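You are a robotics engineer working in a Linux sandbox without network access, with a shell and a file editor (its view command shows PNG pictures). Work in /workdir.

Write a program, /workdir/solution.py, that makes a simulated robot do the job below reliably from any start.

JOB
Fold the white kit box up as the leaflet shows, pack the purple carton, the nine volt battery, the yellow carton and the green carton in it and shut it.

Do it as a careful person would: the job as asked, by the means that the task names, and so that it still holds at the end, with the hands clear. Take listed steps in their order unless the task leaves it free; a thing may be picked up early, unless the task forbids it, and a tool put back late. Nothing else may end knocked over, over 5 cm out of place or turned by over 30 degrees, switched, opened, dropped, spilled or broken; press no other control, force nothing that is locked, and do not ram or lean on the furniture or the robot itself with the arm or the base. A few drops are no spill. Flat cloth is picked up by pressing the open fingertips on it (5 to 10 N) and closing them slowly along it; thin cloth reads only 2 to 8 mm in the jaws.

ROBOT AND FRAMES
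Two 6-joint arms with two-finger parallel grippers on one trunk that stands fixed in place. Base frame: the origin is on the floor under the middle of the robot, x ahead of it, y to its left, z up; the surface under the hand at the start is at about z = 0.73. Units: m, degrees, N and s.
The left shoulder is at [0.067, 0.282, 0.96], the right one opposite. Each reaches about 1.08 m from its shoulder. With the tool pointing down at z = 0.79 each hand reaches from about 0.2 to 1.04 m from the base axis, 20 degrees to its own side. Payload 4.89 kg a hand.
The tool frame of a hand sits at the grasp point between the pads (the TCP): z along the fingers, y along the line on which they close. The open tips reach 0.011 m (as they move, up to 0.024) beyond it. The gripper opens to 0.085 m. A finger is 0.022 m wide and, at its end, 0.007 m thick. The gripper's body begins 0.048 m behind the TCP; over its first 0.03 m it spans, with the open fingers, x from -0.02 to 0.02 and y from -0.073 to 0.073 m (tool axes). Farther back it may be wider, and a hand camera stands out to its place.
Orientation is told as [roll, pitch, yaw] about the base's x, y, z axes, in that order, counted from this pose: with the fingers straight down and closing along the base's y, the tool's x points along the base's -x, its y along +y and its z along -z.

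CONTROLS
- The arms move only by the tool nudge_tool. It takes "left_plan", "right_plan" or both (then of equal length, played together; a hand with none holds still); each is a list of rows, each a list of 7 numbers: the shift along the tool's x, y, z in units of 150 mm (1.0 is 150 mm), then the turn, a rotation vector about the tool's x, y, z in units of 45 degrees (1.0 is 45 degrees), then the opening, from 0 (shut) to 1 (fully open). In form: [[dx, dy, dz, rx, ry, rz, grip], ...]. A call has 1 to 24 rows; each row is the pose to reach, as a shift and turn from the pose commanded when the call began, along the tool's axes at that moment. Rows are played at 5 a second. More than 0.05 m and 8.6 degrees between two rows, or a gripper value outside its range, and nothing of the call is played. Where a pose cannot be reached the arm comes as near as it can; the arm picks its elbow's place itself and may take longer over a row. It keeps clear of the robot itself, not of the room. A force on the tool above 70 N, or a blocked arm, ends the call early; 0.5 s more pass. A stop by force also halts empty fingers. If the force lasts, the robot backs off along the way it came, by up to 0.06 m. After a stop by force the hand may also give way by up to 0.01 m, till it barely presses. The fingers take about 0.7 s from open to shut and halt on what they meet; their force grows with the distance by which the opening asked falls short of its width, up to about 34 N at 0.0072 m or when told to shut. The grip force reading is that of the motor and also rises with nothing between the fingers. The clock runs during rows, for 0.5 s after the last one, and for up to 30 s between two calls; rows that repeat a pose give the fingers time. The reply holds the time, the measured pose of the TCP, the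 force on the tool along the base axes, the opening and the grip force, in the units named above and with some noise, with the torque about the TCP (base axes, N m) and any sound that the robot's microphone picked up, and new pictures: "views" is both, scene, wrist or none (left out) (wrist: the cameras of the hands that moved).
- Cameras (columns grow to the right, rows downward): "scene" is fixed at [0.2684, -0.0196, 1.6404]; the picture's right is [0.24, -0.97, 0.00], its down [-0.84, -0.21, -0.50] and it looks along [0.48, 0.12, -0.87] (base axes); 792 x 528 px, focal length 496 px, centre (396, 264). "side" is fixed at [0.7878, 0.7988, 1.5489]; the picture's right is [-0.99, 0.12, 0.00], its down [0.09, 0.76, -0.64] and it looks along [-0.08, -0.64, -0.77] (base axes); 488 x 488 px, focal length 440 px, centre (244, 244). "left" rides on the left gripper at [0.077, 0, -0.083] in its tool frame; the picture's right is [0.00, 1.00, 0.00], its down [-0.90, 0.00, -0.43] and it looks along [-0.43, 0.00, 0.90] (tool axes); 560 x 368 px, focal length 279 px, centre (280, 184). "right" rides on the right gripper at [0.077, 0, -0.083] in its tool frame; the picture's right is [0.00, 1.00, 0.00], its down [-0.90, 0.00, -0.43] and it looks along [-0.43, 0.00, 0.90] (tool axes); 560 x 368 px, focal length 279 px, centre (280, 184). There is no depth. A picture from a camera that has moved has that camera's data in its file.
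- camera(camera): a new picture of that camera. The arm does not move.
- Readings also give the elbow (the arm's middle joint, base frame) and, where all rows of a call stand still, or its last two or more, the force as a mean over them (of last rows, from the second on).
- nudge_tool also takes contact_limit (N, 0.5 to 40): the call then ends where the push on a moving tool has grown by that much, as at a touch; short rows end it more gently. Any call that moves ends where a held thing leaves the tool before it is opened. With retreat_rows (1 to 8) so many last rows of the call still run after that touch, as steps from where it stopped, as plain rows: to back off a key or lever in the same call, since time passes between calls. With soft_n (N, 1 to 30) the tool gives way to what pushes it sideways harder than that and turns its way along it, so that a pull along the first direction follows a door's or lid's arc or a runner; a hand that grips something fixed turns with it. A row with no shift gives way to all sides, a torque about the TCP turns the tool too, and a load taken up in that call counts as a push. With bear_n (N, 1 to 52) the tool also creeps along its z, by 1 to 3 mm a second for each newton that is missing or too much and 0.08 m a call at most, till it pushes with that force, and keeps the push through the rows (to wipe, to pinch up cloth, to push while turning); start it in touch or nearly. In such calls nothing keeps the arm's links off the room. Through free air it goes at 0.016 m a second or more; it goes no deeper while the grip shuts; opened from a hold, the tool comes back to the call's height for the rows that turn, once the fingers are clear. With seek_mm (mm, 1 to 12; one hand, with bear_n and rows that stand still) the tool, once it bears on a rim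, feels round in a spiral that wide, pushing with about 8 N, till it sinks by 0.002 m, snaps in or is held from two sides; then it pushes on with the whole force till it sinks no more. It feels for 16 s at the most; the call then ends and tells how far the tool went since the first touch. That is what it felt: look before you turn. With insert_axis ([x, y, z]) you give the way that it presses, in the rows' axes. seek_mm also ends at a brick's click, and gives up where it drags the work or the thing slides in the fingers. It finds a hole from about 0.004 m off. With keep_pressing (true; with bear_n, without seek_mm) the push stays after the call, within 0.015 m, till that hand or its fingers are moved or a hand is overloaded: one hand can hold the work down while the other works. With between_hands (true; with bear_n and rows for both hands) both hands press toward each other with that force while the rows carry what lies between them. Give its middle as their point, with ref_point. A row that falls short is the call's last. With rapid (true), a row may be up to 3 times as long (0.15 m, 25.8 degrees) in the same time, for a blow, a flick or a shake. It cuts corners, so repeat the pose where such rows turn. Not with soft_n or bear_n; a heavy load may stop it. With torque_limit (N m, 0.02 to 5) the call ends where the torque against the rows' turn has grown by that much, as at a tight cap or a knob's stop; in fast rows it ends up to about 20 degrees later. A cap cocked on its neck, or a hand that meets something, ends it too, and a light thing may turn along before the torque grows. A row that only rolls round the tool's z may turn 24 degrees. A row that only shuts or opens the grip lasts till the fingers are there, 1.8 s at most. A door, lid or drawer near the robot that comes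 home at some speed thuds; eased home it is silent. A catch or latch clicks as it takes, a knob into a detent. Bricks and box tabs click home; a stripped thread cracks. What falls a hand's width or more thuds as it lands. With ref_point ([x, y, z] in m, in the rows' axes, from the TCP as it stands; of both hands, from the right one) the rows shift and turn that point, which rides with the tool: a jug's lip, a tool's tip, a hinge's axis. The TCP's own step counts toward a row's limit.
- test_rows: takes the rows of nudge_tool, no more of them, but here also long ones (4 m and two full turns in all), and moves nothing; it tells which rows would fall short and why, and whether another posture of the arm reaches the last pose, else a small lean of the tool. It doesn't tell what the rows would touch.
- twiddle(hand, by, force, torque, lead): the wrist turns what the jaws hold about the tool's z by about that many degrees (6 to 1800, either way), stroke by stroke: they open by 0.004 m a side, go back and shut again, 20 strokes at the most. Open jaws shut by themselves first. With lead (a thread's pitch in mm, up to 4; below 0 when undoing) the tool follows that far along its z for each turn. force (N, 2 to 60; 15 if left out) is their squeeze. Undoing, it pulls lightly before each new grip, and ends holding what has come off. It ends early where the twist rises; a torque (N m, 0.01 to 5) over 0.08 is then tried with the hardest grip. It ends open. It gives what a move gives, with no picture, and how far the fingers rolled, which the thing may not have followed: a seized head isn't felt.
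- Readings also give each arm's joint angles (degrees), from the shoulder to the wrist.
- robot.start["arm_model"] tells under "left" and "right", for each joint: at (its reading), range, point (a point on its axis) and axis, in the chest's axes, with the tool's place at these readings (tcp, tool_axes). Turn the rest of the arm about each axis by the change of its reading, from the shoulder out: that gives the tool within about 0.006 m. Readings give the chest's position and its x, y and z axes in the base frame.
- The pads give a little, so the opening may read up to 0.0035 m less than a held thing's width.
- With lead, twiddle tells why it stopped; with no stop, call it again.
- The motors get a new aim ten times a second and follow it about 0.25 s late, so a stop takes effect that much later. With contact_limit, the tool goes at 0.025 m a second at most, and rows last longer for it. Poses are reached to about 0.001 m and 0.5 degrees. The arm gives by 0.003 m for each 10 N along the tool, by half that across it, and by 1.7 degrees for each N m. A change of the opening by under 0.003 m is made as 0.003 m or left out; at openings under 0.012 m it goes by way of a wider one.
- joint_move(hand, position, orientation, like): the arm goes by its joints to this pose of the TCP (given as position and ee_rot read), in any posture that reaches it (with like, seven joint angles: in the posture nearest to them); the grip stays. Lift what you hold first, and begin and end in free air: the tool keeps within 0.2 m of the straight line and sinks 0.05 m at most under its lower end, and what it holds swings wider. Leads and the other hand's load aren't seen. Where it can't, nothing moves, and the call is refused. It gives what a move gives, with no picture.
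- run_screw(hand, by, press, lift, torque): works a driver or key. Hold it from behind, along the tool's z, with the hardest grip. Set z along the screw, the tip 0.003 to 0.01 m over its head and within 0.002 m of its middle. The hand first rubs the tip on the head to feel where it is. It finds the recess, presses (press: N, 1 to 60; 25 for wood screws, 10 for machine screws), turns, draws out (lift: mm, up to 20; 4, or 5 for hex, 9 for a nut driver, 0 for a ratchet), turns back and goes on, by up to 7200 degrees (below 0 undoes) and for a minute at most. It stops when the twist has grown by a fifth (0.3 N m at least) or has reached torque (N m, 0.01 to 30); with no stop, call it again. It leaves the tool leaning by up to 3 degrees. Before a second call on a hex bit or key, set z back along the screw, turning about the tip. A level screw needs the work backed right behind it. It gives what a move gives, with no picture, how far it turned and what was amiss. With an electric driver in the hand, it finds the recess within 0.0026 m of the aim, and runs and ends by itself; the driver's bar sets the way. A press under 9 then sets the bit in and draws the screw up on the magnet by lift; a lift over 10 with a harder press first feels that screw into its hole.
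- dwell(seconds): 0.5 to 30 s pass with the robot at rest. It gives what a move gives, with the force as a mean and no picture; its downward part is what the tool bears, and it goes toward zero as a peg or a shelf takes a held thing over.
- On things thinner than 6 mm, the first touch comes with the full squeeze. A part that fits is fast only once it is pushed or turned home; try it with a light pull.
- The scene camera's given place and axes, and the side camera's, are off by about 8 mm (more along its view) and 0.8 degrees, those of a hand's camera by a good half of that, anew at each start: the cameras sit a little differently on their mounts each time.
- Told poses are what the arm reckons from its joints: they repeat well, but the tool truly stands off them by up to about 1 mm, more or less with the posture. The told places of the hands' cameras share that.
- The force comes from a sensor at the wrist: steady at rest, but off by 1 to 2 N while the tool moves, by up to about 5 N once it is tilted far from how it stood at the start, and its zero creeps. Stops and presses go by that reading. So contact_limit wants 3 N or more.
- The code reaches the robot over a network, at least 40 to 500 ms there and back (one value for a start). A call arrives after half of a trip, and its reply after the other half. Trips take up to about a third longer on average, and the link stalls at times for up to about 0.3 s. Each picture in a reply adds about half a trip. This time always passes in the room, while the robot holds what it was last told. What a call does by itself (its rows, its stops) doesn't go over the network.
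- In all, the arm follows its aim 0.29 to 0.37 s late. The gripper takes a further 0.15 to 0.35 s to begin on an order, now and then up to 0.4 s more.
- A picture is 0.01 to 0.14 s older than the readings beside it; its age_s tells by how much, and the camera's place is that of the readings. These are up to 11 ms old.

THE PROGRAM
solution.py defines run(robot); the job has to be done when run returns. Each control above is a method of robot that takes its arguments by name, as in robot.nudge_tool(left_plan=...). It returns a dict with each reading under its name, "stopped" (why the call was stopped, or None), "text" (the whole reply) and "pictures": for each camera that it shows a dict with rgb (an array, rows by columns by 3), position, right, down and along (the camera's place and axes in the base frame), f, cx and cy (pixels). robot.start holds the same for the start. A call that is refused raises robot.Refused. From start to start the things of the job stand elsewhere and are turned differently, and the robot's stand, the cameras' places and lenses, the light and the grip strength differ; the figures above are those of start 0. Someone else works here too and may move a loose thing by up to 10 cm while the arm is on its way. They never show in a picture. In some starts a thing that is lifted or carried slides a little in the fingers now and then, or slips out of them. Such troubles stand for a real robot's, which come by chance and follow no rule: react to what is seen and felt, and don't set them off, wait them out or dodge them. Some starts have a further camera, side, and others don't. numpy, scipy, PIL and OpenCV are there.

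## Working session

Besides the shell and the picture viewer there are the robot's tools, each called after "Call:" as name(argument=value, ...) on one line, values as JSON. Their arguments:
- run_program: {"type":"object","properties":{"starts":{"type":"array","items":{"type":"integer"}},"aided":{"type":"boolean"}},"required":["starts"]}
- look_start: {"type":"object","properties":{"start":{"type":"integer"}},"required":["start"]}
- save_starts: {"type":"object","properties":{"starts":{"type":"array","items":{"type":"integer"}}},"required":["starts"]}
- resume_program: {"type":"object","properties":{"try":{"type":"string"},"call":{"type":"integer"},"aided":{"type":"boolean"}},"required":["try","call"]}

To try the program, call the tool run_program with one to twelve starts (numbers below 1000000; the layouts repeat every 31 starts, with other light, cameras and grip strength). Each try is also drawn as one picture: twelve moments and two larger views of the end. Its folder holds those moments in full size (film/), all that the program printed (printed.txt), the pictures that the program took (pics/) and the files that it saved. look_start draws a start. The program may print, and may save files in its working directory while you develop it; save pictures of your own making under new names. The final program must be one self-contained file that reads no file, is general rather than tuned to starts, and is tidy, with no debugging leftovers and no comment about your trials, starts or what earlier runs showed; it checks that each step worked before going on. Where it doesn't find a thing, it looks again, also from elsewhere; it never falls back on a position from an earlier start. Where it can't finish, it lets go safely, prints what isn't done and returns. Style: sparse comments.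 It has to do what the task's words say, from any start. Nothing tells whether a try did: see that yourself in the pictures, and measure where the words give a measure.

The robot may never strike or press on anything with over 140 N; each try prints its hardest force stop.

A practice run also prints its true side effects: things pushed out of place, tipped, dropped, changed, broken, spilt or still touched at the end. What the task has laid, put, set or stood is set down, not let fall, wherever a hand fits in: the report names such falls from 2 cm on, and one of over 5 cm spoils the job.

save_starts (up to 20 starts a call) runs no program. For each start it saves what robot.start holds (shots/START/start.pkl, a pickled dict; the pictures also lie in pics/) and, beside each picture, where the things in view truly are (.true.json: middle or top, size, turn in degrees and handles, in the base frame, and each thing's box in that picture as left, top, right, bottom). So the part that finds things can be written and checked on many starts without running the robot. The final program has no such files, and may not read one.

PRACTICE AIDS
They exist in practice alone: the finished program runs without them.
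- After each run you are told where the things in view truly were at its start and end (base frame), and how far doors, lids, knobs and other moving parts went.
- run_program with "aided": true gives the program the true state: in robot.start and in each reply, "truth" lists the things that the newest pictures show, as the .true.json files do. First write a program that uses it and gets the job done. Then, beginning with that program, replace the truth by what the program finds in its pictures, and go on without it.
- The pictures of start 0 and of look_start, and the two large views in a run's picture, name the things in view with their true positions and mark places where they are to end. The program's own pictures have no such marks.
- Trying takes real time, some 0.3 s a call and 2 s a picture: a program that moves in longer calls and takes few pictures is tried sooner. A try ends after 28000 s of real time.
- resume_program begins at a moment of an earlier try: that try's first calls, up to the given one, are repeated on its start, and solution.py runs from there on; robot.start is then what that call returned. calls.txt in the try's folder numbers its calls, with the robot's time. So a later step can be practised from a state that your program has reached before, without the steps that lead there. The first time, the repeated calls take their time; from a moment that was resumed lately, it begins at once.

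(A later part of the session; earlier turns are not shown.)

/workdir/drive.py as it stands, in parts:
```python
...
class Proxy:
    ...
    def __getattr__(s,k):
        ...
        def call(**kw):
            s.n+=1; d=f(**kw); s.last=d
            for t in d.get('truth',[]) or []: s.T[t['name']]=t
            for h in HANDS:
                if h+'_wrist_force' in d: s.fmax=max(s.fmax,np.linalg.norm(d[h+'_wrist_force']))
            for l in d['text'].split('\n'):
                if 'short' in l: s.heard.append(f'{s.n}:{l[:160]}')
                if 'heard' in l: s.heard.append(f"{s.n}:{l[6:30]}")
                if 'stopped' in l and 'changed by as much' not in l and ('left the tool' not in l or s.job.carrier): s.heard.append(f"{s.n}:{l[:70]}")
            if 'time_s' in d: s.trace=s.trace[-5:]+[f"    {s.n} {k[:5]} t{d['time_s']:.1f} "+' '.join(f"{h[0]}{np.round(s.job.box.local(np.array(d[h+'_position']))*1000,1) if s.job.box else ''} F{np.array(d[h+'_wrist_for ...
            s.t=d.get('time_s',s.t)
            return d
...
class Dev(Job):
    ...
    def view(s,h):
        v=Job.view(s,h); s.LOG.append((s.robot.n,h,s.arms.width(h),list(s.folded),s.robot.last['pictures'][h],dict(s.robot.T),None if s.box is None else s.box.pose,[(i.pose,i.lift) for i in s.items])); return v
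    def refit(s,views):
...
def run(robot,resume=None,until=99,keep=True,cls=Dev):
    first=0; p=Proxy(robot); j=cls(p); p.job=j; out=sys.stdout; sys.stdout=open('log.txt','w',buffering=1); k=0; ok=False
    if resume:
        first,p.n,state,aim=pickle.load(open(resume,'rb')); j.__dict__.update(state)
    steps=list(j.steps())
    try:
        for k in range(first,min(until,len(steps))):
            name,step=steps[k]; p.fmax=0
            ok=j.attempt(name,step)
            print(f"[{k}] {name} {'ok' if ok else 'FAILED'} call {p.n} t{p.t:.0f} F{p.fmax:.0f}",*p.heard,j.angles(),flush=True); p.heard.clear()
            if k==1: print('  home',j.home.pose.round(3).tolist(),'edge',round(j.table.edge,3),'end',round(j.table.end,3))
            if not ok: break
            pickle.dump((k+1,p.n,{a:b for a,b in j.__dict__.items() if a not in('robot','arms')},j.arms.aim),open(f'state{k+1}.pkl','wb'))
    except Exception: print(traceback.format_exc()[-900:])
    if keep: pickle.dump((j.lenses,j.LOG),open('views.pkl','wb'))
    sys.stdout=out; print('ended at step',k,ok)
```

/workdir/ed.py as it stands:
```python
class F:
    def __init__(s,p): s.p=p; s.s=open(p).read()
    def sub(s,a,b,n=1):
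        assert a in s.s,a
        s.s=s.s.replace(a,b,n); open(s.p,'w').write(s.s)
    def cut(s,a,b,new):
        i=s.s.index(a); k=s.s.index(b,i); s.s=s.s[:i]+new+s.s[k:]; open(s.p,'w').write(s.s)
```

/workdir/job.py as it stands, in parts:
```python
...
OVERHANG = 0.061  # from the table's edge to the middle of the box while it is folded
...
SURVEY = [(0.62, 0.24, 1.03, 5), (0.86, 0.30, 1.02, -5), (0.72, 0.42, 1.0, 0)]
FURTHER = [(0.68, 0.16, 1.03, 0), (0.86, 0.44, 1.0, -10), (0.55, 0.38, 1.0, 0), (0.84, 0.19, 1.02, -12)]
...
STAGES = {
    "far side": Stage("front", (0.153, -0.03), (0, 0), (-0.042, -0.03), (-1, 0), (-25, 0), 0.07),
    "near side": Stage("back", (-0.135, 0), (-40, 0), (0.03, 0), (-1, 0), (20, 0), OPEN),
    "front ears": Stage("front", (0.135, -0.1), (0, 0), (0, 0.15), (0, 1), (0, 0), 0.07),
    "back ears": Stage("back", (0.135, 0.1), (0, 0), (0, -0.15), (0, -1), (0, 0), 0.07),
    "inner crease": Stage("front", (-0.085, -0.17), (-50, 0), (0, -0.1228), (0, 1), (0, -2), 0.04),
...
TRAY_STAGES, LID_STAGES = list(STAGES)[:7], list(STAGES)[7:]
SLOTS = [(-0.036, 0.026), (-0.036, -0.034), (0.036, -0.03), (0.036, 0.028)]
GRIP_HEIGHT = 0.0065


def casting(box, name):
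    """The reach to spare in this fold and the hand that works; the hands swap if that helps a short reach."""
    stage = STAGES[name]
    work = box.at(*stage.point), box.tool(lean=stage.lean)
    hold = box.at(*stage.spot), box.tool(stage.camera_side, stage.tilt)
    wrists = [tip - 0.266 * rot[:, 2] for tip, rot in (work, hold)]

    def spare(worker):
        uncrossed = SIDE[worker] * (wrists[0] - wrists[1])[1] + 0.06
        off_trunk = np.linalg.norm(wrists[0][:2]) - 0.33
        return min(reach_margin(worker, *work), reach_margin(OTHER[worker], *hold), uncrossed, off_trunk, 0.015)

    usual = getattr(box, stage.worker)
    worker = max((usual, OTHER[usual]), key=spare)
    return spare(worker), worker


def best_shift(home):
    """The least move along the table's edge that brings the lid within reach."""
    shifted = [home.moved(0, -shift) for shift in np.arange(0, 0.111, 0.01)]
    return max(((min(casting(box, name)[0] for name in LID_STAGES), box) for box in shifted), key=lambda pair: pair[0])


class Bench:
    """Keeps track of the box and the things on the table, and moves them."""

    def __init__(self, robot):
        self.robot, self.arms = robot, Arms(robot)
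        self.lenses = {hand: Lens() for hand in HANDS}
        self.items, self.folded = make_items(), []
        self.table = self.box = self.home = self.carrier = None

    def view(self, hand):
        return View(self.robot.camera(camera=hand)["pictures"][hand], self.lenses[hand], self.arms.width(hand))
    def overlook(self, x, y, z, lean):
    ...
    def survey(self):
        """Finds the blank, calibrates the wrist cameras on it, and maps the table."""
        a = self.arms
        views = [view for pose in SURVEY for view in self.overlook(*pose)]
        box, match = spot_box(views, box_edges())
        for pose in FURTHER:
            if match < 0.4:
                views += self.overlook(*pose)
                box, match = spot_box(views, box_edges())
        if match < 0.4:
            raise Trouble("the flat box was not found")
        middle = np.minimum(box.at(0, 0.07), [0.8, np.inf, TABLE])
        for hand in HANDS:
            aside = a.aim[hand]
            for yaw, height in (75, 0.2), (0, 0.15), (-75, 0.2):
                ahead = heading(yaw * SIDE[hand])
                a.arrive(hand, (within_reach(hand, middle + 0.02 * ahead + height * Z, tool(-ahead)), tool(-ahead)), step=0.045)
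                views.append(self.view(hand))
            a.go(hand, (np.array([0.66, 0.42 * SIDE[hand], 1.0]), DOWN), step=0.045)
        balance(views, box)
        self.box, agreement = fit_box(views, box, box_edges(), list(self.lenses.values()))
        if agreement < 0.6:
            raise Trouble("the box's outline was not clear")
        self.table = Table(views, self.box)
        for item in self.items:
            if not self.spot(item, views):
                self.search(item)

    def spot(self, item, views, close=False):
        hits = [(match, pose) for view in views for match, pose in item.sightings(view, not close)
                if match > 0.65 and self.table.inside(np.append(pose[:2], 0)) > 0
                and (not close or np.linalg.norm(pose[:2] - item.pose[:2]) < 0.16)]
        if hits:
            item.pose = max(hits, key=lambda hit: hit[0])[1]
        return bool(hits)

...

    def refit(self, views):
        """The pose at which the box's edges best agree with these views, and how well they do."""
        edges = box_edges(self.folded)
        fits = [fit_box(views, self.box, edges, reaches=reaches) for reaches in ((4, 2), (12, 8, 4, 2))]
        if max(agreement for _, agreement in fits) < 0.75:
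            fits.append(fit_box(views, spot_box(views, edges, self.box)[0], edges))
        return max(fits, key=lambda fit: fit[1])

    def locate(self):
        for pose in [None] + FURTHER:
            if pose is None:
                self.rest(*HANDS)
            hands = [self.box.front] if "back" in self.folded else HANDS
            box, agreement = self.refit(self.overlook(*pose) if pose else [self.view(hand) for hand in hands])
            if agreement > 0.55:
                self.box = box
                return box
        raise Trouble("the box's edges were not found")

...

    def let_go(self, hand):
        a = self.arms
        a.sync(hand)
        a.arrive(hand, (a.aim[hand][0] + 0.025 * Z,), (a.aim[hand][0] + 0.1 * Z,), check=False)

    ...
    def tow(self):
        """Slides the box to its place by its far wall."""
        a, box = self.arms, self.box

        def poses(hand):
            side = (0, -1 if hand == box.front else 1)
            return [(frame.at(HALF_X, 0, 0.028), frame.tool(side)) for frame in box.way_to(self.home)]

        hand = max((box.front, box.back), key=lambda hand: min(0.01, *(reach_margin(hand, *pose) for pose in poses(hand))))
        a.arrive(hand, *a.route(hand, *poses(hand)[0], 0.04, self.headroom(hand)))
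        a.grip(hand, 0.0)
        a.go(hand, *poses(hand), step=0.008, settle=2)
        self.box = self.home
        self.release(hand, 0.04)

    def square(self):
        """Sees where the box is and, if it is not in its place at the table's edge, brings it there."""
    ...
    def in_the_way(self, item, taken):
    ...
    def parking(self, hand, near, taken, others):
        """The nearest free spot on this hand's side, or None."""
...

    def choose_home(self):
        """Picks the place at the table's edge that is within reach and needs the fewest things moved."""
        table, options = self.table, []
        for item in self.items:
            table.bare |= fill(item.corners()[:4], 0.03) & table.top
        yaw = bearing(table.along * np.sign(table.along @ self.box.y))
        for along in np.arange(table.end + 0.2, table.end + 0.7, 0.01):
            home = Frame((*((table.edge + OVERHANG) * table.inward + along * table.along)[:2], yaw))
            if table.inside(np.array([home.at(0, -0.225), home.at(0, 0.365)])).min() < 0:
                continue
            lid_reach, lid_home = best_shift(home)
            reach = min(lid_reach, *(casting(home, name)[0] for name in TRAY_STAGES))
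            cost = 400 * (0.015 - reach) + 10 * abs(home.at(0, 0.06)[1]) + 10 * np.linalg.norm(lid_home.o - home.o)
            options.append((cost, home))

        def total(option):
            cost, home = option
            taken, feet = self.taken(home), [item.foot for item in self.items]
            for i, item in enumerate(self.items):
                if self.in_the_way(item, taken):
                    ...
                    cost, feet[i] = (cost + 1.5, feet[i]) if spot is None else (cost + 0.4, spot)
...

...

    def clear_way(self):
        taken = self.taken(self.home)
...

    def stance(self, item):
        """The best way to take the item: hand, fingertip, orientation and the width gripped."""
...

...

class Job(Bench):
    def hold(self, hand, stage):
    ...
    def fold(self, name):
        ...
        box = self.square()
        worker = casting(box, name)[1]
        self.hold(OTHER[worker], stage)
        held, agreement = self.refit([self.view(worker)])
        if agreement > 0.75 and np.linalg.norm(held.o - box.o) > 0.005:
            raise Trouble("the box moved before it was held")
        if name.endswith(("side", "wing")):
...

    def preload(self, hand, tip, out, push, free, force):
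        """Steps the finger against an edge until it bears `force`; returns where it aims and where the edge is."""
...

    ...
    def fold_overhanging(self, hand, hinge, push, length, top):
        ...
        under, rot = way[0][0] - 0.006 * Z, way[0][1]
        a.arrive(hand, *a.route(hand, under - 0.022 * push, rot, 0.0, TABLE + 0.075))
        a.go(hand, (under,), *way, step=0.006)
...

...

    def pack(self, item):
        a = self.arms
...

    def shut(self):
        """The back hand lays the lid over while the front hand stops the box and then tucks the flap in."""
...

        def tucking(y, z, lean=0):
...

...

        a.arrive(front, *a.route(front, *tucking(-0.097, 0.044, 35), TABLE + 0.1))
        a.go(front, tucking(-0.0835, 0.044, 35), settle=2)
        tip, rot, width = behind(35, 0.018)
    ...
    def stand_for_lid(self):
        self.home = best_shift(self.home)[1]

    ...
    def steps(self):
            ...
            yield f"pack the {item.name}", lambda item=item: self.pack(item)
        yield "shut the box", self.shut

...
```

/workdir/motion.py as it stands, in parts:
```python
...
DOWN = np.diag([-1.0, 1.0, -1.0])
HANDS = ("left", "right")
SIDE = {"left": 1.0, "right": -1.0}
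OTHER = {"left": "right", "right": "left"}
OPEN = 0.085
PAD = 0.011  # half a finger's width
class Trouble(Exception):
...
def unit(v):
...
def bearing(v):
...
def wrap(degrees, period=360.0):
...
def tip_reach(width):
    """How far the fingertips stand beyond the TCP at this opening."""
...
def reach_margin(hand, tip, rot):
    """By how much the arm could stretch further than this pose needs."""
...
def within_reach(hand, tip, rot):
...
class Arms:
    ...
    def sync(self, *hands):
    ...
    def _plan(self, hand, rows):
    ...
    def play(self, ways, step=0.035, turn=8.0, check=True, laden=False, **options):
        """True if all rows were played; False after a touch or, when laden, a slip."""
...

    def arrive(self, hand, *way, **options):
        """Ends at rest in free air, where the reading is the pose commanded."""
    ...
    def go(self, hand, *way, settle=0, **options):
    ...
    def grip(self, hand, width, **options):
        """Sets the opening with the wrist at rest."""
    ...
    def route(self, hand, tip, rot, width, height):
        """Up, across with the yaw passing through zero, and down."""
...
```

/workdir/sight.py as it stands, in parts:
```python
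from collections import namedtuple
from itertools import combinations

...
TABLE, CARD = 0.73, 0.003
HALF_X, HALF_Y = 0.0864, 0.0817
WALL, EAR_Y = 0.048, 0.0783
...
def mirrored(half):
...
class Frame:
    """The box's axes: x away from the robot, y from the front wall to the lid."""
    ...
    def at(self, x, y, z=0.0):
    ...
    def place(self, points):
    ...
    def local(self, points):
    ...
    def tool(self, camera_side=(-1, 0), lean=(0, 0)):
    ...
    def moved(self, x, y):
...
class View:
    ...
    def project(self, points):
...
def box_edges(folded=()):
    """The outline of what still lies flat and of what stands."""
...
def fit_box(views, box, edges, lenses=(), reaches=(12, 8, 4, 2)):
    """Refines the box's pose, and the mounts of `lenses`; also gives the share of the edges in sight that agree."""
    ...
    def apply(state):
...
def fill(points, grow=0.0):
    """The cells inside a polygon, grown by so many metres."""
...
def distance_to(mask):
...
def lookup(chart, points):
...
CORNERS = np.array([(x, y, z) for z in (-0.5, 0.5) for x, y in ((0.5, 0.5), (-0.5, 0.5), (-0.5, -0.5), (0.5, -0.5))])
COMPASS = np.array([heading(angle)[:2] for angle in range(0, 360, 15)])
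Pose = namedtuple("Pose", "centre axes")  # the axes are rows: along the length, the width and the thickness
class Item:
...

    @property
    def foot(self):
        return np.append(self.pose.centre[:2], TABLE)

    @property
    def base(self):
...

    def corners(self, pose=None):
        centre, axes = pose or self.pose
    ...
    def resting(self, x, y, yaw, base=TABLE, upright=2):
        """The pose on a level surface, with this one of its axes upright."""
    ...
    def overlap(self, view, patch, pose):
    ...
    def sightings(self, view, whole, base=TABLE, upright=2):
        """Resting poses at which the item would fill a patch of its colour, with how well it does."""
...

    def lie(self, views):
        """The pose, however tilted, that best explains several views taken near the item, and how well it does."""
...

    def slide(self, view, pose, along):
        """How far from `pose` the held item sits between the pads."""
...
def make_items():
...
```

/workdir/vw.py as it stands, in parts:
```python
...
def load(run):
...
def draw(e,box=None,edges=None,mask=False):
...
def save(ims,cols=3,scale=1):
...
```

```bash
cd /workdir; cat > /tmp/v.py <<'E'
import sys,time; sys.path.insert(0,'/workdir')
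from vw import *
items={i.name[0]:i for i in make_items()}
ims=[]
for run,k,ns in (('050_start11','y',(380,382,390)),('050_start26','g',(468,478,480)),('050_start26','p',(409,434)),('050_start26','y',(434,468,478)),('050_start3','g',(388,390)),('050_start3','n',(358,384)),('050_start3','p',(333,358))):
    D=load(run); it=items[k]; t=D[ns[-1]]['T'][it.name]; it.pose=it.resting(*t['centre'][:2],0)
    t0=time.time(); m,p=it.lie([D[n]['view'] for n in ns])
    flat=max([h[0] for h in it.sightings(D[ns[0]]['view'],False,TABLE+CARD)]+[0])
    print(run,k,round(time.time()-t0,1),'s',round(m,2),'flat',round(flat,2),(p.centre-t['centre'])*1000,p.axes[:,2],bearing(p.axes[0]).round(),'| true',t['centre'][2],t['yaw'],t['tilt'])
    e=D[ns[0]]; im=draw(e); c=e['view'].project(it.corners(p)).astype(int)
    for i,j in [(0,1),(1,2),(2,3),(3,0),(4,5),(5,6),(6,7),(7,4),(0,4),(1,5),(2,6),(3,7)]: cv2.line(im,tuple(c[i]),tuple(c[j]),(255,0,0),1)
    ims.append(im)
save(ims[:6],3,0.9)
E
python /tmp/v.py
```

```text
050_start11 y 0.7 s 0.96 flat 0.66 [ 1.33 -0.29  0.  ] [0. 1. 0.] 179.0 | true 0.751 -2.0 90
050_start26 g 0.7 s 0.94 flat 0.62 [ 1.99  0.67 -4.12] [0.35 0.33 0.88] -0.0 | true 0.779 0.0 28
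050_start26 p 0.6 s 0.95 flat 0.8 [ 1.29  1.42 -2.54] [ 0.58 -0.02 -0.82] 150.0 | true 0.758 -30.0 37
050_start26 y 0.8 s 0.9 flat 0.93 [ 3.32 -1.43 -3.  ] [0. 0. 1.] 175.0 | true 0.743 -8.0 0
050_start3 g 0.5 s 0.96 flat 0.9 [ 3.96  0.99 -2.61] [ 0.23 -0.01 -0.97] -161.0 | true 0.739 -161.0 0
050_start3 n 0.4 s 0.94 flat 0.91 [ 1.55  0.1  -3.  ] [0. 0. 1.] -180.0 | true 0.742 0.0 0
050_start3 p 0.4 s 0.99 flat 0.99 [ 1.61 -0.49  0.5 ] [0. 0. 1.] -1.0 | true 0.741 0.0 0
```

View /tmp/a.png

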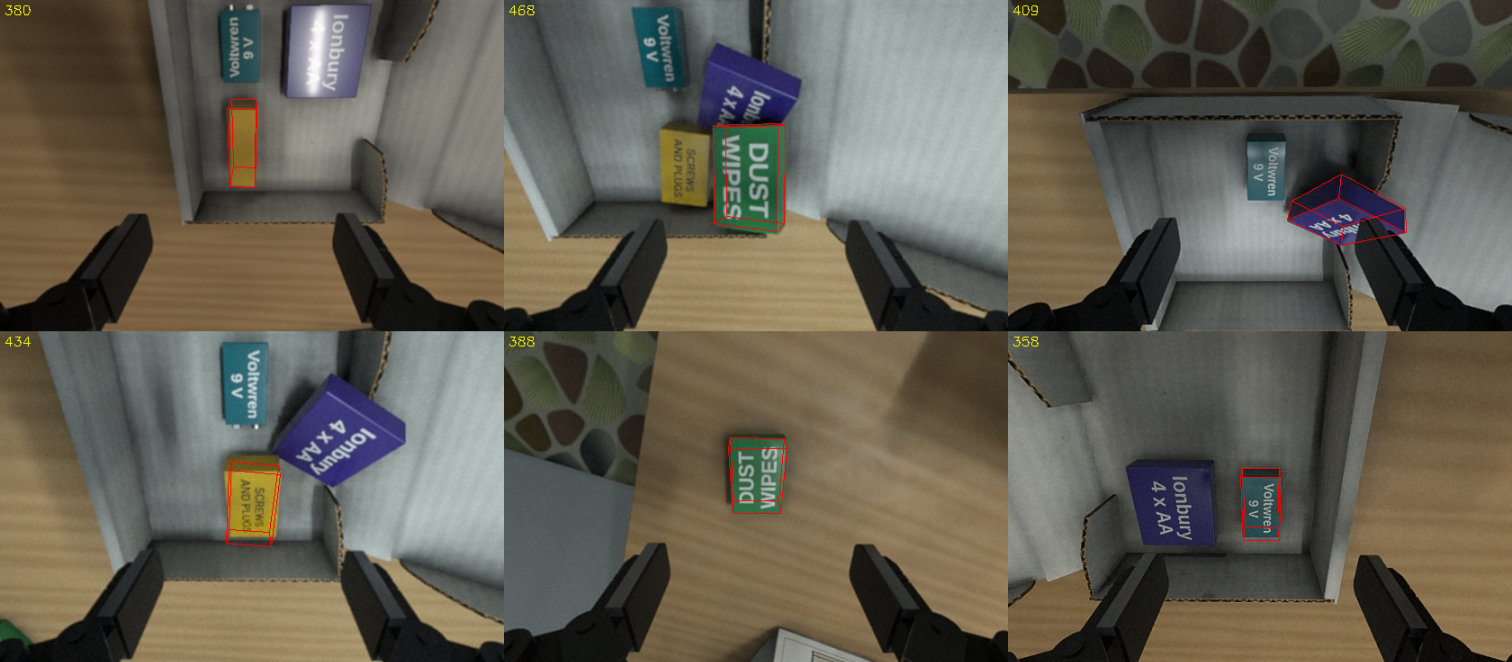

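```bash
cd /workdir; python - <<'E'
from ed import F
f=F('sight.py')
f.cut("    def lie(self, views):","    def slide(",'''    def matches(self, shots, pose):
        """For each view and its patches: how well the pose covers the best one, and that patch."""
        return [max(((self.overlap(view, patch, pose), patch) for patch in patches), key=lambda pair: pair[0], default=(0, None))
                for view, patches in shots]

    def refine(self, shots, guess, tilt=None):
        """Fits the pose's outline to the patches; it stays level unless a tilt is given to start from."""
        free = np.array([1, 1, 0, 0, 0, 1]) if tilt is None else np.ones(6)

        def posed(change):
            return Pose(guess.centre + (free * change)[:3], Rotation.from_rotvec((free * change)[3:]).apply(guess.axes))

        def misses(change):
            corners = self.corners(posed(change))
            return np.concatenate([(view.project(corners) @ COMPASS.T).max(axis=0) - (patch @ COMPASS.T).max(axis=0)
                                   for (view, _), (match, patch) in zip(shots, chosen) if match > 0]
                                  + [[1000 * min(0, corners[:, 2].min() - TABLE)]])

        change = np.append(np.zeros(3), np.zeros(3) if tilt is None else tilt)
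        for _ in range(2):
            chosen = self.matches(shots, posed(change))
            change = least_squares(misses, change, loss="soft_l1", x_scale=[0.002] * 3 + [0.1] * 3, max_nfev=12).x
        return np.mean([match for match, _ in self.matches(shots, posed(change))]) + 0.06 * (tilt is None), posed(change)

    def lie(self, views, floor):
        """The pose, however tumbled, that best explains several views from close by, and how well it does."""
        shots, fits = [(view, list(self.patches(view))) for view in views], [(0, None)]
        for upright in range(3):
            hits = [hit for view in views for hit in self.sightings(view, False, floor, upright)
                    if np.linalg.norm(hit[1].centre - self.pose.centre) < 0.08]
            for _, guess in sorted(hits, key=lambda hit: -hit[0])[:3]:
                tilts = 0.45 * np.delete(guess.axes, upright, axis=0)
                fits += [self.refine(shots, guess, tilt) for tilt in (None, np.zeros(3), *tilts, *-tilts)]
        return max(fits, key=lambda fit: fit[0])

''')
f.cut("    @property\n    def base","    def corners(",'''    @property
    def flat(self):
        return self.pose.axes[2, 2] == 1

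''')

f=F('motion.py')
f.sub("    def arrive(self","""    def can_play(self, ways):
        return "short" not in self.robot.test_rows(**{h + "_plan": self._plan(h, way) for h, way in ways.items()})["text"]

    def arrive(self""")

f=F('job.py')
f.sub("from collections import namedtuple\n","")
f.cut("SLOTS =","class Bench:",'''SLOTS = [(-0.036, 0.026), (-0.036, -0.034), (0.036, -0.03), (0.036, 0.028)]
GRIP_HEIGHT = 0.0065
Stance = namedtuple("Stance", "hand tip rot width margin")
Hold = namedtuple("Hold", "hand width pose")  # the pose is in the tool's axes, from the fingertips


def workers(box, name):
    """The hands that might work in this fold, with the reach that they leave to spare; the usual one first."""
    stage = STAGES[name]
    work = box.at(*stage.point), box.tool(lean=stage.lean)
    hold = box.at(*stage.spot), box.tool(stage.camera_side, stage.tilt)
    wrists = [tip - 0.266 * rot[:, 2] for tip, rot in (work, hold)]

    def spare(worker):
        uncrossed = SIDE[worker] * (wrists[0] - wrists[1])[1] + 0.06
        return min(reach_margin(worker, *work), reach_margin(OTHER[worker], *hold), uncrossed, 0.015)

    usual = getattr(box, stage.worker)
    return sorted(((spare(hand), hand) for hand in (usual, OTHER[usual])), key=lambda pair: -pair[0])


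def strain(box, names):
    return 0.015 - min(workers(box, name)[0][0] for name in names)


def waiting(box, hand):
    """Where a hand waits, at its end of the box and with its camera on it."""
    end, y = (-1, -0.21) if hand == box.front else (1, 0.38)
    side = unit([-0.4, end])
    return box.at(-0.07, y, 0.2), box.tool(side, 26 * side), OPEN


def footprint(corners):
    return cv2.convexHull(np.float32(corners[:, :2]))


''')
f.sub("self.table = self.box = self.home = self.carrier = None","self.table = self.box = self.home = self.lid_home = self.carrier = None\n        self.cast = {}")
f.sub("""            if not self.spot(item, views):
                self.search(item)
""","""            if not self.spot(item, views, 0.65):
                self.search(item, 0.65)
""")
f.cut("    def spot(self","    def refit(",'''    def floor(self, item):
        """The height of the level surface under the item."""
        inside = "inner wall" in self.folded and np.abs(self.box.local(item.foot)[:2]).max() < HALF_Y
        return TABLE + CARD * inside

    def spot(self, item, views, least, within=None, uprights=(2,)):
        """Takes the best sighting, if it is good enough: anywhere, or `within` a distance from where the item was."""
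        floor = self.floor(item) if within else TABLE
        hits = [(match, pose) for view in views for upright in uprights
                for match, pose in item.sightings(view, not within, floor, upright)
                if match > least and self.table.inside(pose.centre) > 0
                and (not within or np.linalg.norm(pose.centre - item.pose.centre) < within)]
        if hits:
            item.pose = max(hits, key=lambda hit: hit[0])[1]
        return bool(hits)

    def search(self, item, least, uprights=(2,)):
        if not any(self.spot(item, self.overlook(*pose), least, uprights=uprights) for pose in SURVEY + FURTHER):
            raise Trouble(f"the {item.name} was not found")

    def inspect(self, item):
        """Sees from three places how the item lies, after searching for it if it is not where it was."""
        a = self.arms
        for _ in range(3):
            hand, views = self.stance(item).hand, []
            self.rest(OTHER[hand])
            for offset in (0, 0, 0), (0.045, 0.035, 0), (0.045, -0.035, 0):
                tip = item.foot + offset
                tip[2] = max(self.headroom(tip, tip), TABLE + 0.13)
                a.arrive(hand, *self.way(hand, within_reach(hand, tip, DOWN), DOWN, OPEN))
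                views.append(self.view(hand))
                self.spot(item, views[-1:], 0.45, 0.3, range(3))
            match, pose = item.lie(views, self.floor(item))
            if match > 0.78:
                item.pose = pose
                return
            self.search(item, 0.55, range(3))
        raise Trouble(f"it is not clear how the {item.name} lies")

    def still_there(self, item, view):
        return (item.flat and self.spot(item, [view], 0.82, 0.16)
                or item.matches([(view, item.patches(view))], item.pose)[0][0] > 0.68)

''')
f.cut("    def locate(self):","    def let_go(",'''    def look_in(self):
        """The front hand's view from over the tray, and from higher up once the lid has been lifted over it."""
        hand, home = self.home.front, self.home
        tip = home.at(0, -0.02, 0.26) if "lid" in self.folded else home.at(0, 0.02, 0.16)
        rot = next((rot for lean in range(0, 21, 4) for rot in [home.tool((0, -1), (-lean, 20 - lean / 2))]
                    if reach_margin(hand, tip, rot) > 0.01), home.tool((0, -1), (-24, 8)))
        self.arms.arrive(hand, *self.way(hand, tip, rot, OPEN), step=0.045)
        return self.view(hand)

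    def locate(self):
        self.rest(*HANDS)
        views = [self.view(hand) for hand in HANDS if "back" not in self.folded]
        if "inner wall" in self.folded:
            views.append(self.look_in())
        for pose in [None] + FURTHER:
            box, agreement = self.refit(self.overlook(*pose) if pose else views)
            if agreement > 0.55:
                self.moved_to(box)
                self.rest(*HANDS)
                return box
        raise Trouble("the box's edges were not found")

    def moved_to(self, box):
        for item in self.items:
            if self.floor(item) > TABLE:
                item.pose = Pose(box.place(self.box.local(item.pose.centre)), item.pose.axes @ self.box.axes.T @ box.axes)
        self.box = box

    def headroom(self, start, end):
        """A height at which the fingertips pass over the box between these points."""
        x, y, _ = self.box.local(np.linspace(start, end, 12)).T
        beside = np.abs(x) < 0.21
        if "lid" in self.folded and np.any(beside & (y > -0.15) & (y < 0.37)):
            return TABLE + 0.26
        if "back" in self.folded and np.any(beside & (y > 0.1) & (y < 0.37)):
            return TABLE + 0.22
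        return TABLE + (0.1 if self.folded and np.any(beside & (y > -0.22) & (y < 0.42)) else 0.05)

    def way(self, hand, tip, rot, width, extra=None):
        """A route clear of the box; a laden hand keeps as low as it can with `extra` room for its load."""
        start, turned, _ = self.arms.aim[hand]
        height = self.headroom(start, tip)
        height = max(height, TABLE + 0.1) if extra is None else height + extra
        close = np.linalg.norm((tip - start)[:2]) < 0.04 and np.abs(rot - turned).max() < 0.3
        return self.arms.route(hand, tip, rot, width, 0 if close else height)

    def rest(self, *hands):
        ways = {hand: self.way(hand, *waiting(self.home, hand)) + [()] * 3 for hand in hands
                if np.linalg.norm(self.arms.aim[hand][0] - waiting(self.home, hand)[0]) > 0.005}
        if ways:
            self.arms.play(ways, step=0.045)
            self.arms.sync(*ways)

''')
f.sub("a.arrive(hand, *a.route(hand, *poses(hand)[0], 0.04, self.headroom(hand)))","a.arrive(hand, *self.way(hand, *poses(hand)[0], 0.04))")
f.sub("""        a.go(hand, *poses(hand), step=0.008, settle=2)
        self.box = self.home
""","""        a.go(hand, *poses(hand), step=0.008, settle=2)
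        self.moved_to(self.home)
""")
f.cut("    def choose_home(self):","    def clear_way(",'''    def rehearse(self, box, name, worker):
        """Asks the robot whether its arms can take the poses of this fold together."""
        stage, holder = STAGES[name], OTHER[worker]
        hold = box.at(*stage.spot), box.tool(stage.camera_side, stage.tilt), stage.opening
        work = [(box.at(*stage.point) + offset @ box.axes, box.tool(lean=stage.lean), 0.0)
                for offset in np.array([(-0.025, 0, 0.075), (-0.025, 0, -0.01), (-0.055, 0, 0), (0, 0, 0)])]
        return self.arms.can_play({worker: [waiting(box, worker)] * 2 + work, holder: [waiting(box, holder)] + [hold] * 5})

    def casting(self, box, names):
        """Which hand works in each of these folds with the box in this place, or None if one cannot be done."""
        cast = {}
        for name in names:
            cast[name] = next((hand for spare, hand in workers(box, name) if spare > 0 and self.rehearse(box, name, hand)), None)
            if cast[name] is None:
                return None
        return cast

    def lid_homes(self, home):
        """Places along the table's edge for folding the lid, the best first."""
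        homes = [home.moved(0, -shift) for shift in np.arange(0, 0.17, 0.02)]
        return sorted((box for box in homes if self.table.inside(box.at(0, -0.11)) > 0), key=lambda box: strain(box, LID_STAGES))

    def choose_home(self):
        """Picks the place at the table's edge that is within reach and needs the fewest things moved."""
        table, options = self.table, []
        for item in self.items:
            table.bare |= fill(item.corners()[:4], 0.03) & table.top
        yaw = bearing(table.along * np.sign(table.along @ self.box.y))
        for along in np.arange(table.end + 0.2, table.end + 0.7, 0.01):
            home = Frame((*((table.edge + OVERHANG) * table.inward + along * table.along)[:2], yaw))
            if table.inside(np.array([home.at(0, -0.225), home.at(0, 0.365)])).min() > 0:
                lid_home = self.lid_homes(home)[0]
                options.append((400 * max(strain(home, TRAY_STAGES), strain(lid_home, LID_STAGES))
                                + 10 * abs(home.at(0, 0.06)[1]) + 10 * np.linalg.norm(lid_home.o - home.o), home))

        def total(option):
            cost, home = option
            taken, feet = self.taken(home), [item.foot for item in self.items]
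            for i, item in enumerate(self.items):
                if self.in_the_way(item, taken):
                    spot = self.parking(HANDS[int(feet[i][1] < 0)], feet[i], taken, feet[:i] + feet[i + 1:])
                    cost, feet[i] = (cost + 1.5, feet[i]) if spot is None else (cost + 0.4, spot)
            return cost

        for _, home in sorted(sorted(options, key=lambda option: option[0])[:26], key=total):
            tray = self.casting(home, TRAY_STAGES)
            for lid_home in self.lid_homes(home) if tray else ():
                lid = self.casting(lid_home, LID_STAGES)
                if lid:
                    self.home, self.lid_home, self.cast = home, lid_home, {**tray, **lid}
                    return
        raise Trouble("no place at the table's edge is within reach of both arms")

''')
f.cut("    def stance(self","class Job(",'''    def finger_room(self, item, tip, rot, width):
        """How far each finger may stand off the item before it meets a wall or another item."""
        points = tip + np.array([(x, y, 0) for x in (-PAD, 0, PAD) for y in (-width / 2 - 0.007, width / 2 + 0.007)]) @ rot.T
        room = [-cv2.pointPolygonTest(footprint(other.corners()), tuple(point[:2]), True)
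                for other in self.items if other is not item for point in points]
        if self.folded:
            from_walls = (np.abs(self.box.local(points)[:, :2]) - [HALF_X, EAR_Y]).max(axis=1)
            room += list(from_walls * (-1 if self.floor(item) > TABLE else 1) - 0.01)
        return min(room)

    def stance(self, item):
        """The best way to take the item."""
        box, (centre, axes), options = self.box, item.pose, []
        room, base = self.table.leaflet, item.corners()[:, 2].min()
        if "back" in self.folded:
            room = np.minimum(room, distance_to(fill(box.place(mirrored([(0.085, 0.135), (0.085, 0.245)])))))
        grips = [(across, way * unit(np.cross(axes[across], Z))) for across in range(3) for way in (1, -1)
                 if abs(axes[across, 2]) < 0.7]
        for hand, (across, ahead), lean in product(HANDS, grips, (0, 10, 20, 30)):
            if abs(bearing(ahead)) < 130:
                rot, width = tool(-ahead, -lean * ahead), item.size[across]
                tip = np.append(centre[:2], max(base + GRIP_HEIGHT + 0.6 * PAD * np.sin(np.radians(lean)), centre[2] - 0.004))
                reach = min(reach_margin(hand, tip - gap * rot[:, 2], rot) for gap in (0, 0.1))
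                bulk = tip + np.array([(0.105, 0, -0.12), (0, 0.075, -0.06), (0, -0.075, -0.06)]) @ rot.T
                margin = self.finger_room(item, tip, rot, width)
                cost = (lean / 30 + (0.8, 0, 1.2)[across] + 5 * abs(axes[across, 2]) + abs(bearing(ahead)) / 400
                        + abs(wrap(bearing(ahead) - bearing(-self.arms.aim[hand][1][:, 0]))) / 600
                        + 200 * max(0, 0.012 - reach) + 50 * max(0, 0.025 - lookup(room, bulk).min())
                        + 250 * max(0, 0.006 - margin) - 2 * SIDE[hand] * np.clip(centre[1] / 0.08, -1, 1))
                options.append((cost, Stance(hand, tip, rot, width, np.clip(margin - 0.002, 0.004, 0.013))))
        return min(options, key=lambda option: option[0])[1]

    def approach(self, item):
        """Brings a hand just over the item, following it if it has moved."""
        gap = 0.11
        for _ in range(9):
            hand, tip, rot, *_ = self.stance(item)
            self.rest(OTHER[hand])
            self.arms.arrive(hand, *self.way(hand, tip - gap * rot[:, 2], rot, OPEN))
            seen = self.still_there(item, self.view(hand))
            if not seen and gap > 0.1:
                self.inspect(item)
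            stance = self.stance(item)
            settled = (seen and stance.hand == hand and np.linalg.norm(stance.tip - tip) < 0.025
                       and np.abs(stance.rot - rot).max() < 0.3)
            if settled and gap < 0.1:
                return stance
            gap = 0.06 if settled else 0.11
        raise Trouble(f"no hand could be brought over the {item.name}")

    def take(self, item):
        a = self.arms
        for _ in range(5):
            hand, tip, rot, width, margin = self.approach(item)
            opening = min(OPEN, width + 2 * margin)
            ready = tip - (tip_reach(width) - tip_reach(opening)) * rot[:, 2]
            a.go(hand, (ready - 0.05 * rot[:, 2], rot, opening))
            if a.go(hand, (ready,), step=0.005, settle=1, contact_limit=5):
                self.carrier = hand
                a.grip(hand, width - 0.006)
                hold = Hold(hand, width, Pose((item.pose.centre - a.tip(hand)) @ rot * [1, 0, 1], item.pose.axes @ rot))
                if abs(a.width(hand) - width) < 0.0035 and self.carry(hold, [(a.aim[hand][0] + 0.03 * Z,)], step=0.008):
                    return hold
            self.release(hand, opening)
        raise Trouble(f"the {item.name} could not be picked up")

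    def holding(self, hold):
        return self.arms.width(hold.hand) > hold.width - 0.0035

    def carry(self, hold, way, **options):
        """False if the thing has slipped out or met something."""
        return self.arms.arrive(hold.hand, *way, laden=True, **options) and self.holding(hold)

    def release(self, hand, opening):
        a = self.arms
        a.grip(hand, opening, check=False)
        self.carrier = None
        a.arrive(hand, (a.aim[hand][0] - 0.07 * a.aim[hand][1][:, 2],), check=False)

    def set_down(self, item, hold, goal, rot):
        """Carries the item to `goal`, a point of the surface it is to lie on, feels it down and sees how it lies."""
        a, hand, along = self.arms, hold.hand, rot[:, 0]
        held = Pose(rot @ hold.pose.centre, hold.pose.axes @ rot.T)
        height = -item.corners(held)[:, 2].min()
        down = goal - held.centre * [1, 1, 0] + height * Z
        placed = self.carry(hold, self.way(hand, down + 0.06 * Z, rot, None, height - GRIP_HEIGHT), step=0.025)
        for gap, step in (0.012, 0.005), (-0.004, 0.002):
            if placed:
                tip = a.aim[hand][0]
                over = down - item.slide(self.view(hand), Pose(tip + held.centre, held.axes), along) * along
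                placed = self.carry(hold, [(np.append(over[:2], tip[2]),)], step=0.005)
            if placed:
                placed = a.go(hand, (np.append(over[:2], down[2] + gap),), step=step, settle=1, contact_limit=3, laden=True)
                placed = self.holding(hold) and (placed or gap < 0)
        item.pose = item.resting(*(goal if placed else a.tip(hand))[:2], bearing(held.axes[0]), goal[2])
        self.release(hand, hold.width + 0.008)
        a.arrive(hand, (None, None, OPEN))
        if not (placed and self.spot(item, [self.view(hand)], 0.82, 0.03)):
            self.inspect(item)

    def put_aside(self, item, hold):
        """Sets it on the table where it is easy to take, tipped so that it comes to lie flat."""
        hand, ahead = hold.hand, -unit(self.arms.aim[hold.hand][1][:, 0] * [1, 1, 0])
        goal = self.parking(hand, item.foot, self.taken(self.home), [other.foot for other in self.items if other is not item])
        if goal is None:  # Leave it where the other hand can take it on.
            inward, y = self.table.inward, -0.08 * SIDE[hand]
            goal = np.array([(self.table.edge + 0.08 - y * inward[1]) / inward[0], y, TABLE])
        rots = [tool(-ahead, -lean * ahead) for lean in (0, 10, 20, 30, 38, -10, -20, -30, -38)]
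        rot = max(rots, key=lambda rot: round(abs(rot[2] @ hold.pose.axes[2]), 3) - (reach_margin(hand, goal + 0.07 * Z, rot) < 0))
        self.set_down(item, hold, goal, rot)

    def park(self, item):
        for _ in range(5):
            hold = self.take(item)
            self.put_aside(item, hold)
            if not self.in_the_way(item, self.taken(self.home)):
                return self.rest(hold.hand)
        raise Trouble(f"the {item.name} could not be put aside")


''')
f.sub("worker = casting(box, name)[1]","worker = self.cast[name]")
f.sub("""        held, agreement = self.refit([self.view(worker)])
        if agreement > 0.75 and np.linalg.norm(held.o - box.o) > 0.005:
""","""        views = [self.view(worker)]
        if self.refit(views)[1] > 0.75 and fit_box(views, box, box_edges(self.folded), reaches=(4, 2))[1] < 0.4:
""")
f.sub("a.arrive(hand, *a.route(hand, under - 0.022 * push, rot, 0.0, TABLE + 0.075))","a.arrive(hand, *a.route(hand, under - 0.022 * push, rot, 0.0, TABLE + 0.035))")
f.cut("    def pack(self","    def shut(",'''    def stowed(self, item):
        """Whether it lies in the box where the lid, its wings and its flap will clear it."""
        x, y, z = self.box.local(item.corners()).T
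        return np.abs(x).max() < 0.075 and y.min() > -0.062 and y.max() < 0.08 and z.max() < 0.042

    def slots(self, items):
        """Free places for these items, with room for the fingers and near the usual ones; None if there are none."""
        box, places = self.box, []
        taken = [footprint(box.local(other.corners())) for other in self.items if other not in items and self.stowed(other)]
        for item in items:
            length, width, _ = item.size
            usual = np.array(SLOTS[self.items.index(item)]) * [SIDE[box.back], 1]
            spots = usual + np.mgrid[-0.09:0.09:0.003, -0.09:0.09:0.003].reshape(2, -1).T
            spots = spots[(np.abs(spots[:, 0]) + length / 2 < 0.071) & (np.abs(spots[:, 1] - 0.002) + width / 2 < 0.052)]
            shapes = [CORNERS[:4, :2] * size for size in ((length + 0.005, width + 0.005), (0.026, width + 0.026))]
            spot = next((spot for spot in sorted(spots, key=lambda spot: np.linalg.norm(spot - usual))
                         if not any(cv2.intersectConvexConvex(footprint(spot + shape), other)[0]
                                    for shape in shapes for other in taken)), None)
            if spot is None:
                return None
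            places.append(box.at(*spot, CARD))
            taken.append(footprint(spot + CORNERS[:4, :2] * (length, width)))
        return places

    def pack(self, item):
        for _ in range(7):
            later = [other for other in self.items if other is not item and not self.stowed(other)]
            if self.stowed(item) and self.slots(later) is not None:
                return
            box = self.square()
            places = self.slots([item] + later) or self.slots([item])
            if not places:
                break
            hold = self.take(item)
            length, _, height = np.ptp(item.corners(Pose(np.zeros(3), hold.pose.axes)), axis=0)
            if height < 0.027 and hold.width < length:
                self.set_down(item, hold, places[0], box.tool())
            else:
                self.put_aside(item, hold)
        raise Trouble(f"the {item.name} would not go into its place")

    def check_contents(self):
        for item in self.items:
            self.rest(self.home.back)
            if not self.still_there(item, self.look_in()):
                self.inspect(item)
            self.pack(item)

''')
f.sub("""        a.arrive(front, *a.route(front, *tucking(-0.097, 0.044, 35), TABLE + 0.1))
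""","""        self.folded.append("lid")
        a.arrive(front, *a.route(front, *tucking(-0.097, 0.044, 35), TABLE + 0.1))
""")
f.sub("self.home = best_shift(self.home)[1]","self.home = self.lid_home")
f.sub("""        yield "shut the box", self.shut""","""        yield "check that all is inside", self.check_contents
        yield "shut the box", self.shut""")
f=F('sight.py'); f.sub("from itertools import combinations","from itertools import combinations, product")
f.sub("return self.pose.axes[2, 2] == 1","return self.pose.axes[2, 2] > 0.999")

f=F('drive.py')
f.sub("[(i.pose,i.lift) for i in s.items]","None")
f.cut("    def spot(s","    def preload",'''    def err(s,item):
        t=s.robot.T.get(item.name); p=item.pose
        return f"{item.name[:4]} {np.round(p.centre[:2],3).tolist()} err{(p.centre-t['centre'])*1000} {wrap(bearing(p.axes[0])-t['yaw'],180):.0f} tilt{np.degrees(np.arccos(min(1,abs(p.axes[2,2])))):.0f}/{t.get('tilt')}" if t and p else item.name[:4]
    def spot(s,item,*a,**k):
        ok=Job.spot(s,item,*a,**k); print(f"  #{s.robot.n} spot {'' if ok else 'MISS '}{s.err(item)}"); return ok
    def inspect(s,item):
        print('  INSPECT',item.name,*s.robot.heard); Job.inspect(s,item); print('  inspected',s.err(item))
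    def rehearse(s,box,name,w):
        ok=Job.rehearse(s,box,name,w)
        if not ok: print('  no',box.pose[:2].round(2).tolist(),name,w,s.robot.last['text'][28:90])
        s.robot.heard.clear(); return ok
''')
f.sub("round(j.table.end,3))","round(j.table.end,3),'lid',j.lid_home.pose.round(3).tolist(),''.join(h[0] for h in j.cast.values()))")
f.sub("if 'time_s' in d: s.trace","if 'left_position' in d and 'left_width' in d: s.trace")
E
grep -n "lift\|\.pose\[" job.py | head -20; python - <<'E'
import sys; sys.path.insert(0,'/workdir')
from job import *
for x,y in (0.65,-0.06),(0.75,-0.06),(0.78,-0.06),(0.78,-0.1),(0.78,0):
    h=Frame((x,y,90))
    for tip in h.at(0,0.02,0.16),h.at(0,-0.02,0.26):
        print(x,y,[round(reach_margin('right',tip,h.tool((0,-1),(-l,20-l/2))),3) for l in range(0,25,4)])
E
```

```text
162:        """The front hand's view from over the tray, and from higher up once the lid has been lifted over it."""
0.65 -0.06 [np.float64(0.142), np.float64(0.164), np.float64(0.186), np.float64(0.208), np.float64(0.229), np.float64(0.25), np.float64(0.271)]
0.65 -0.06 [np.float64(0.13), np.float64(0.151), np.float64(0.173), np.float64(0.195), np.float64(0.217), np.float64(0.239), np.float64(0.261)]
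0.75 -0.06 [np.float64(0.065), np.float64(0.087), np.float64(0.109), np.float64(0.13), np.float64(0.152), np.float64(0.172), np.float64(0.192)]
0.75 -0.06 [np.float64(0.054), np.float64(0.076), np.float64(0.098), np.float64(0.12), np.float64(0.142), np.float64(0.163), np.float64(0.184)]
0.78 -0.06 [np.float64(0.04), np.float64(0.062), np.float64(0.084), np.float64(0.106), np.float64(0.127), np.float64(0.148), np.float64(0.168)]
0.78 -0.06 [np.float64(0.03), np.float64(0.052), np.float64(0.074), np.float64(0.096), np.float64(0.118), np.float64(0.139), np.float64(0.16)]
0.78 -0.1 [np.float64(0.062), np.float64(0.084), np.float64(0.106), np.float64(0.127), np.float64(0.149), np.float64(0.169), np.float64(0.189)]
0.78 -0.1 [np.float64(0.05), np.float64(0.071), np.float64(0.093), np.float64(0.115), np.float64(0.137), np.float64(0.158), np.float64(0.179)]
0.78 0 [np.float64(0.006), np.float64(0.028), np.float64(0.05), np.float64(0.071), np.float64(0.093), np.float64(0.113), np.float64(0.133)]
0.78 0 [np.float64(-0.001), np.float64(0.021), np.float64(0.042), np.float64(0.064), np.float64(0.086), np.float64(0.108), np.float64(0.129)]
```

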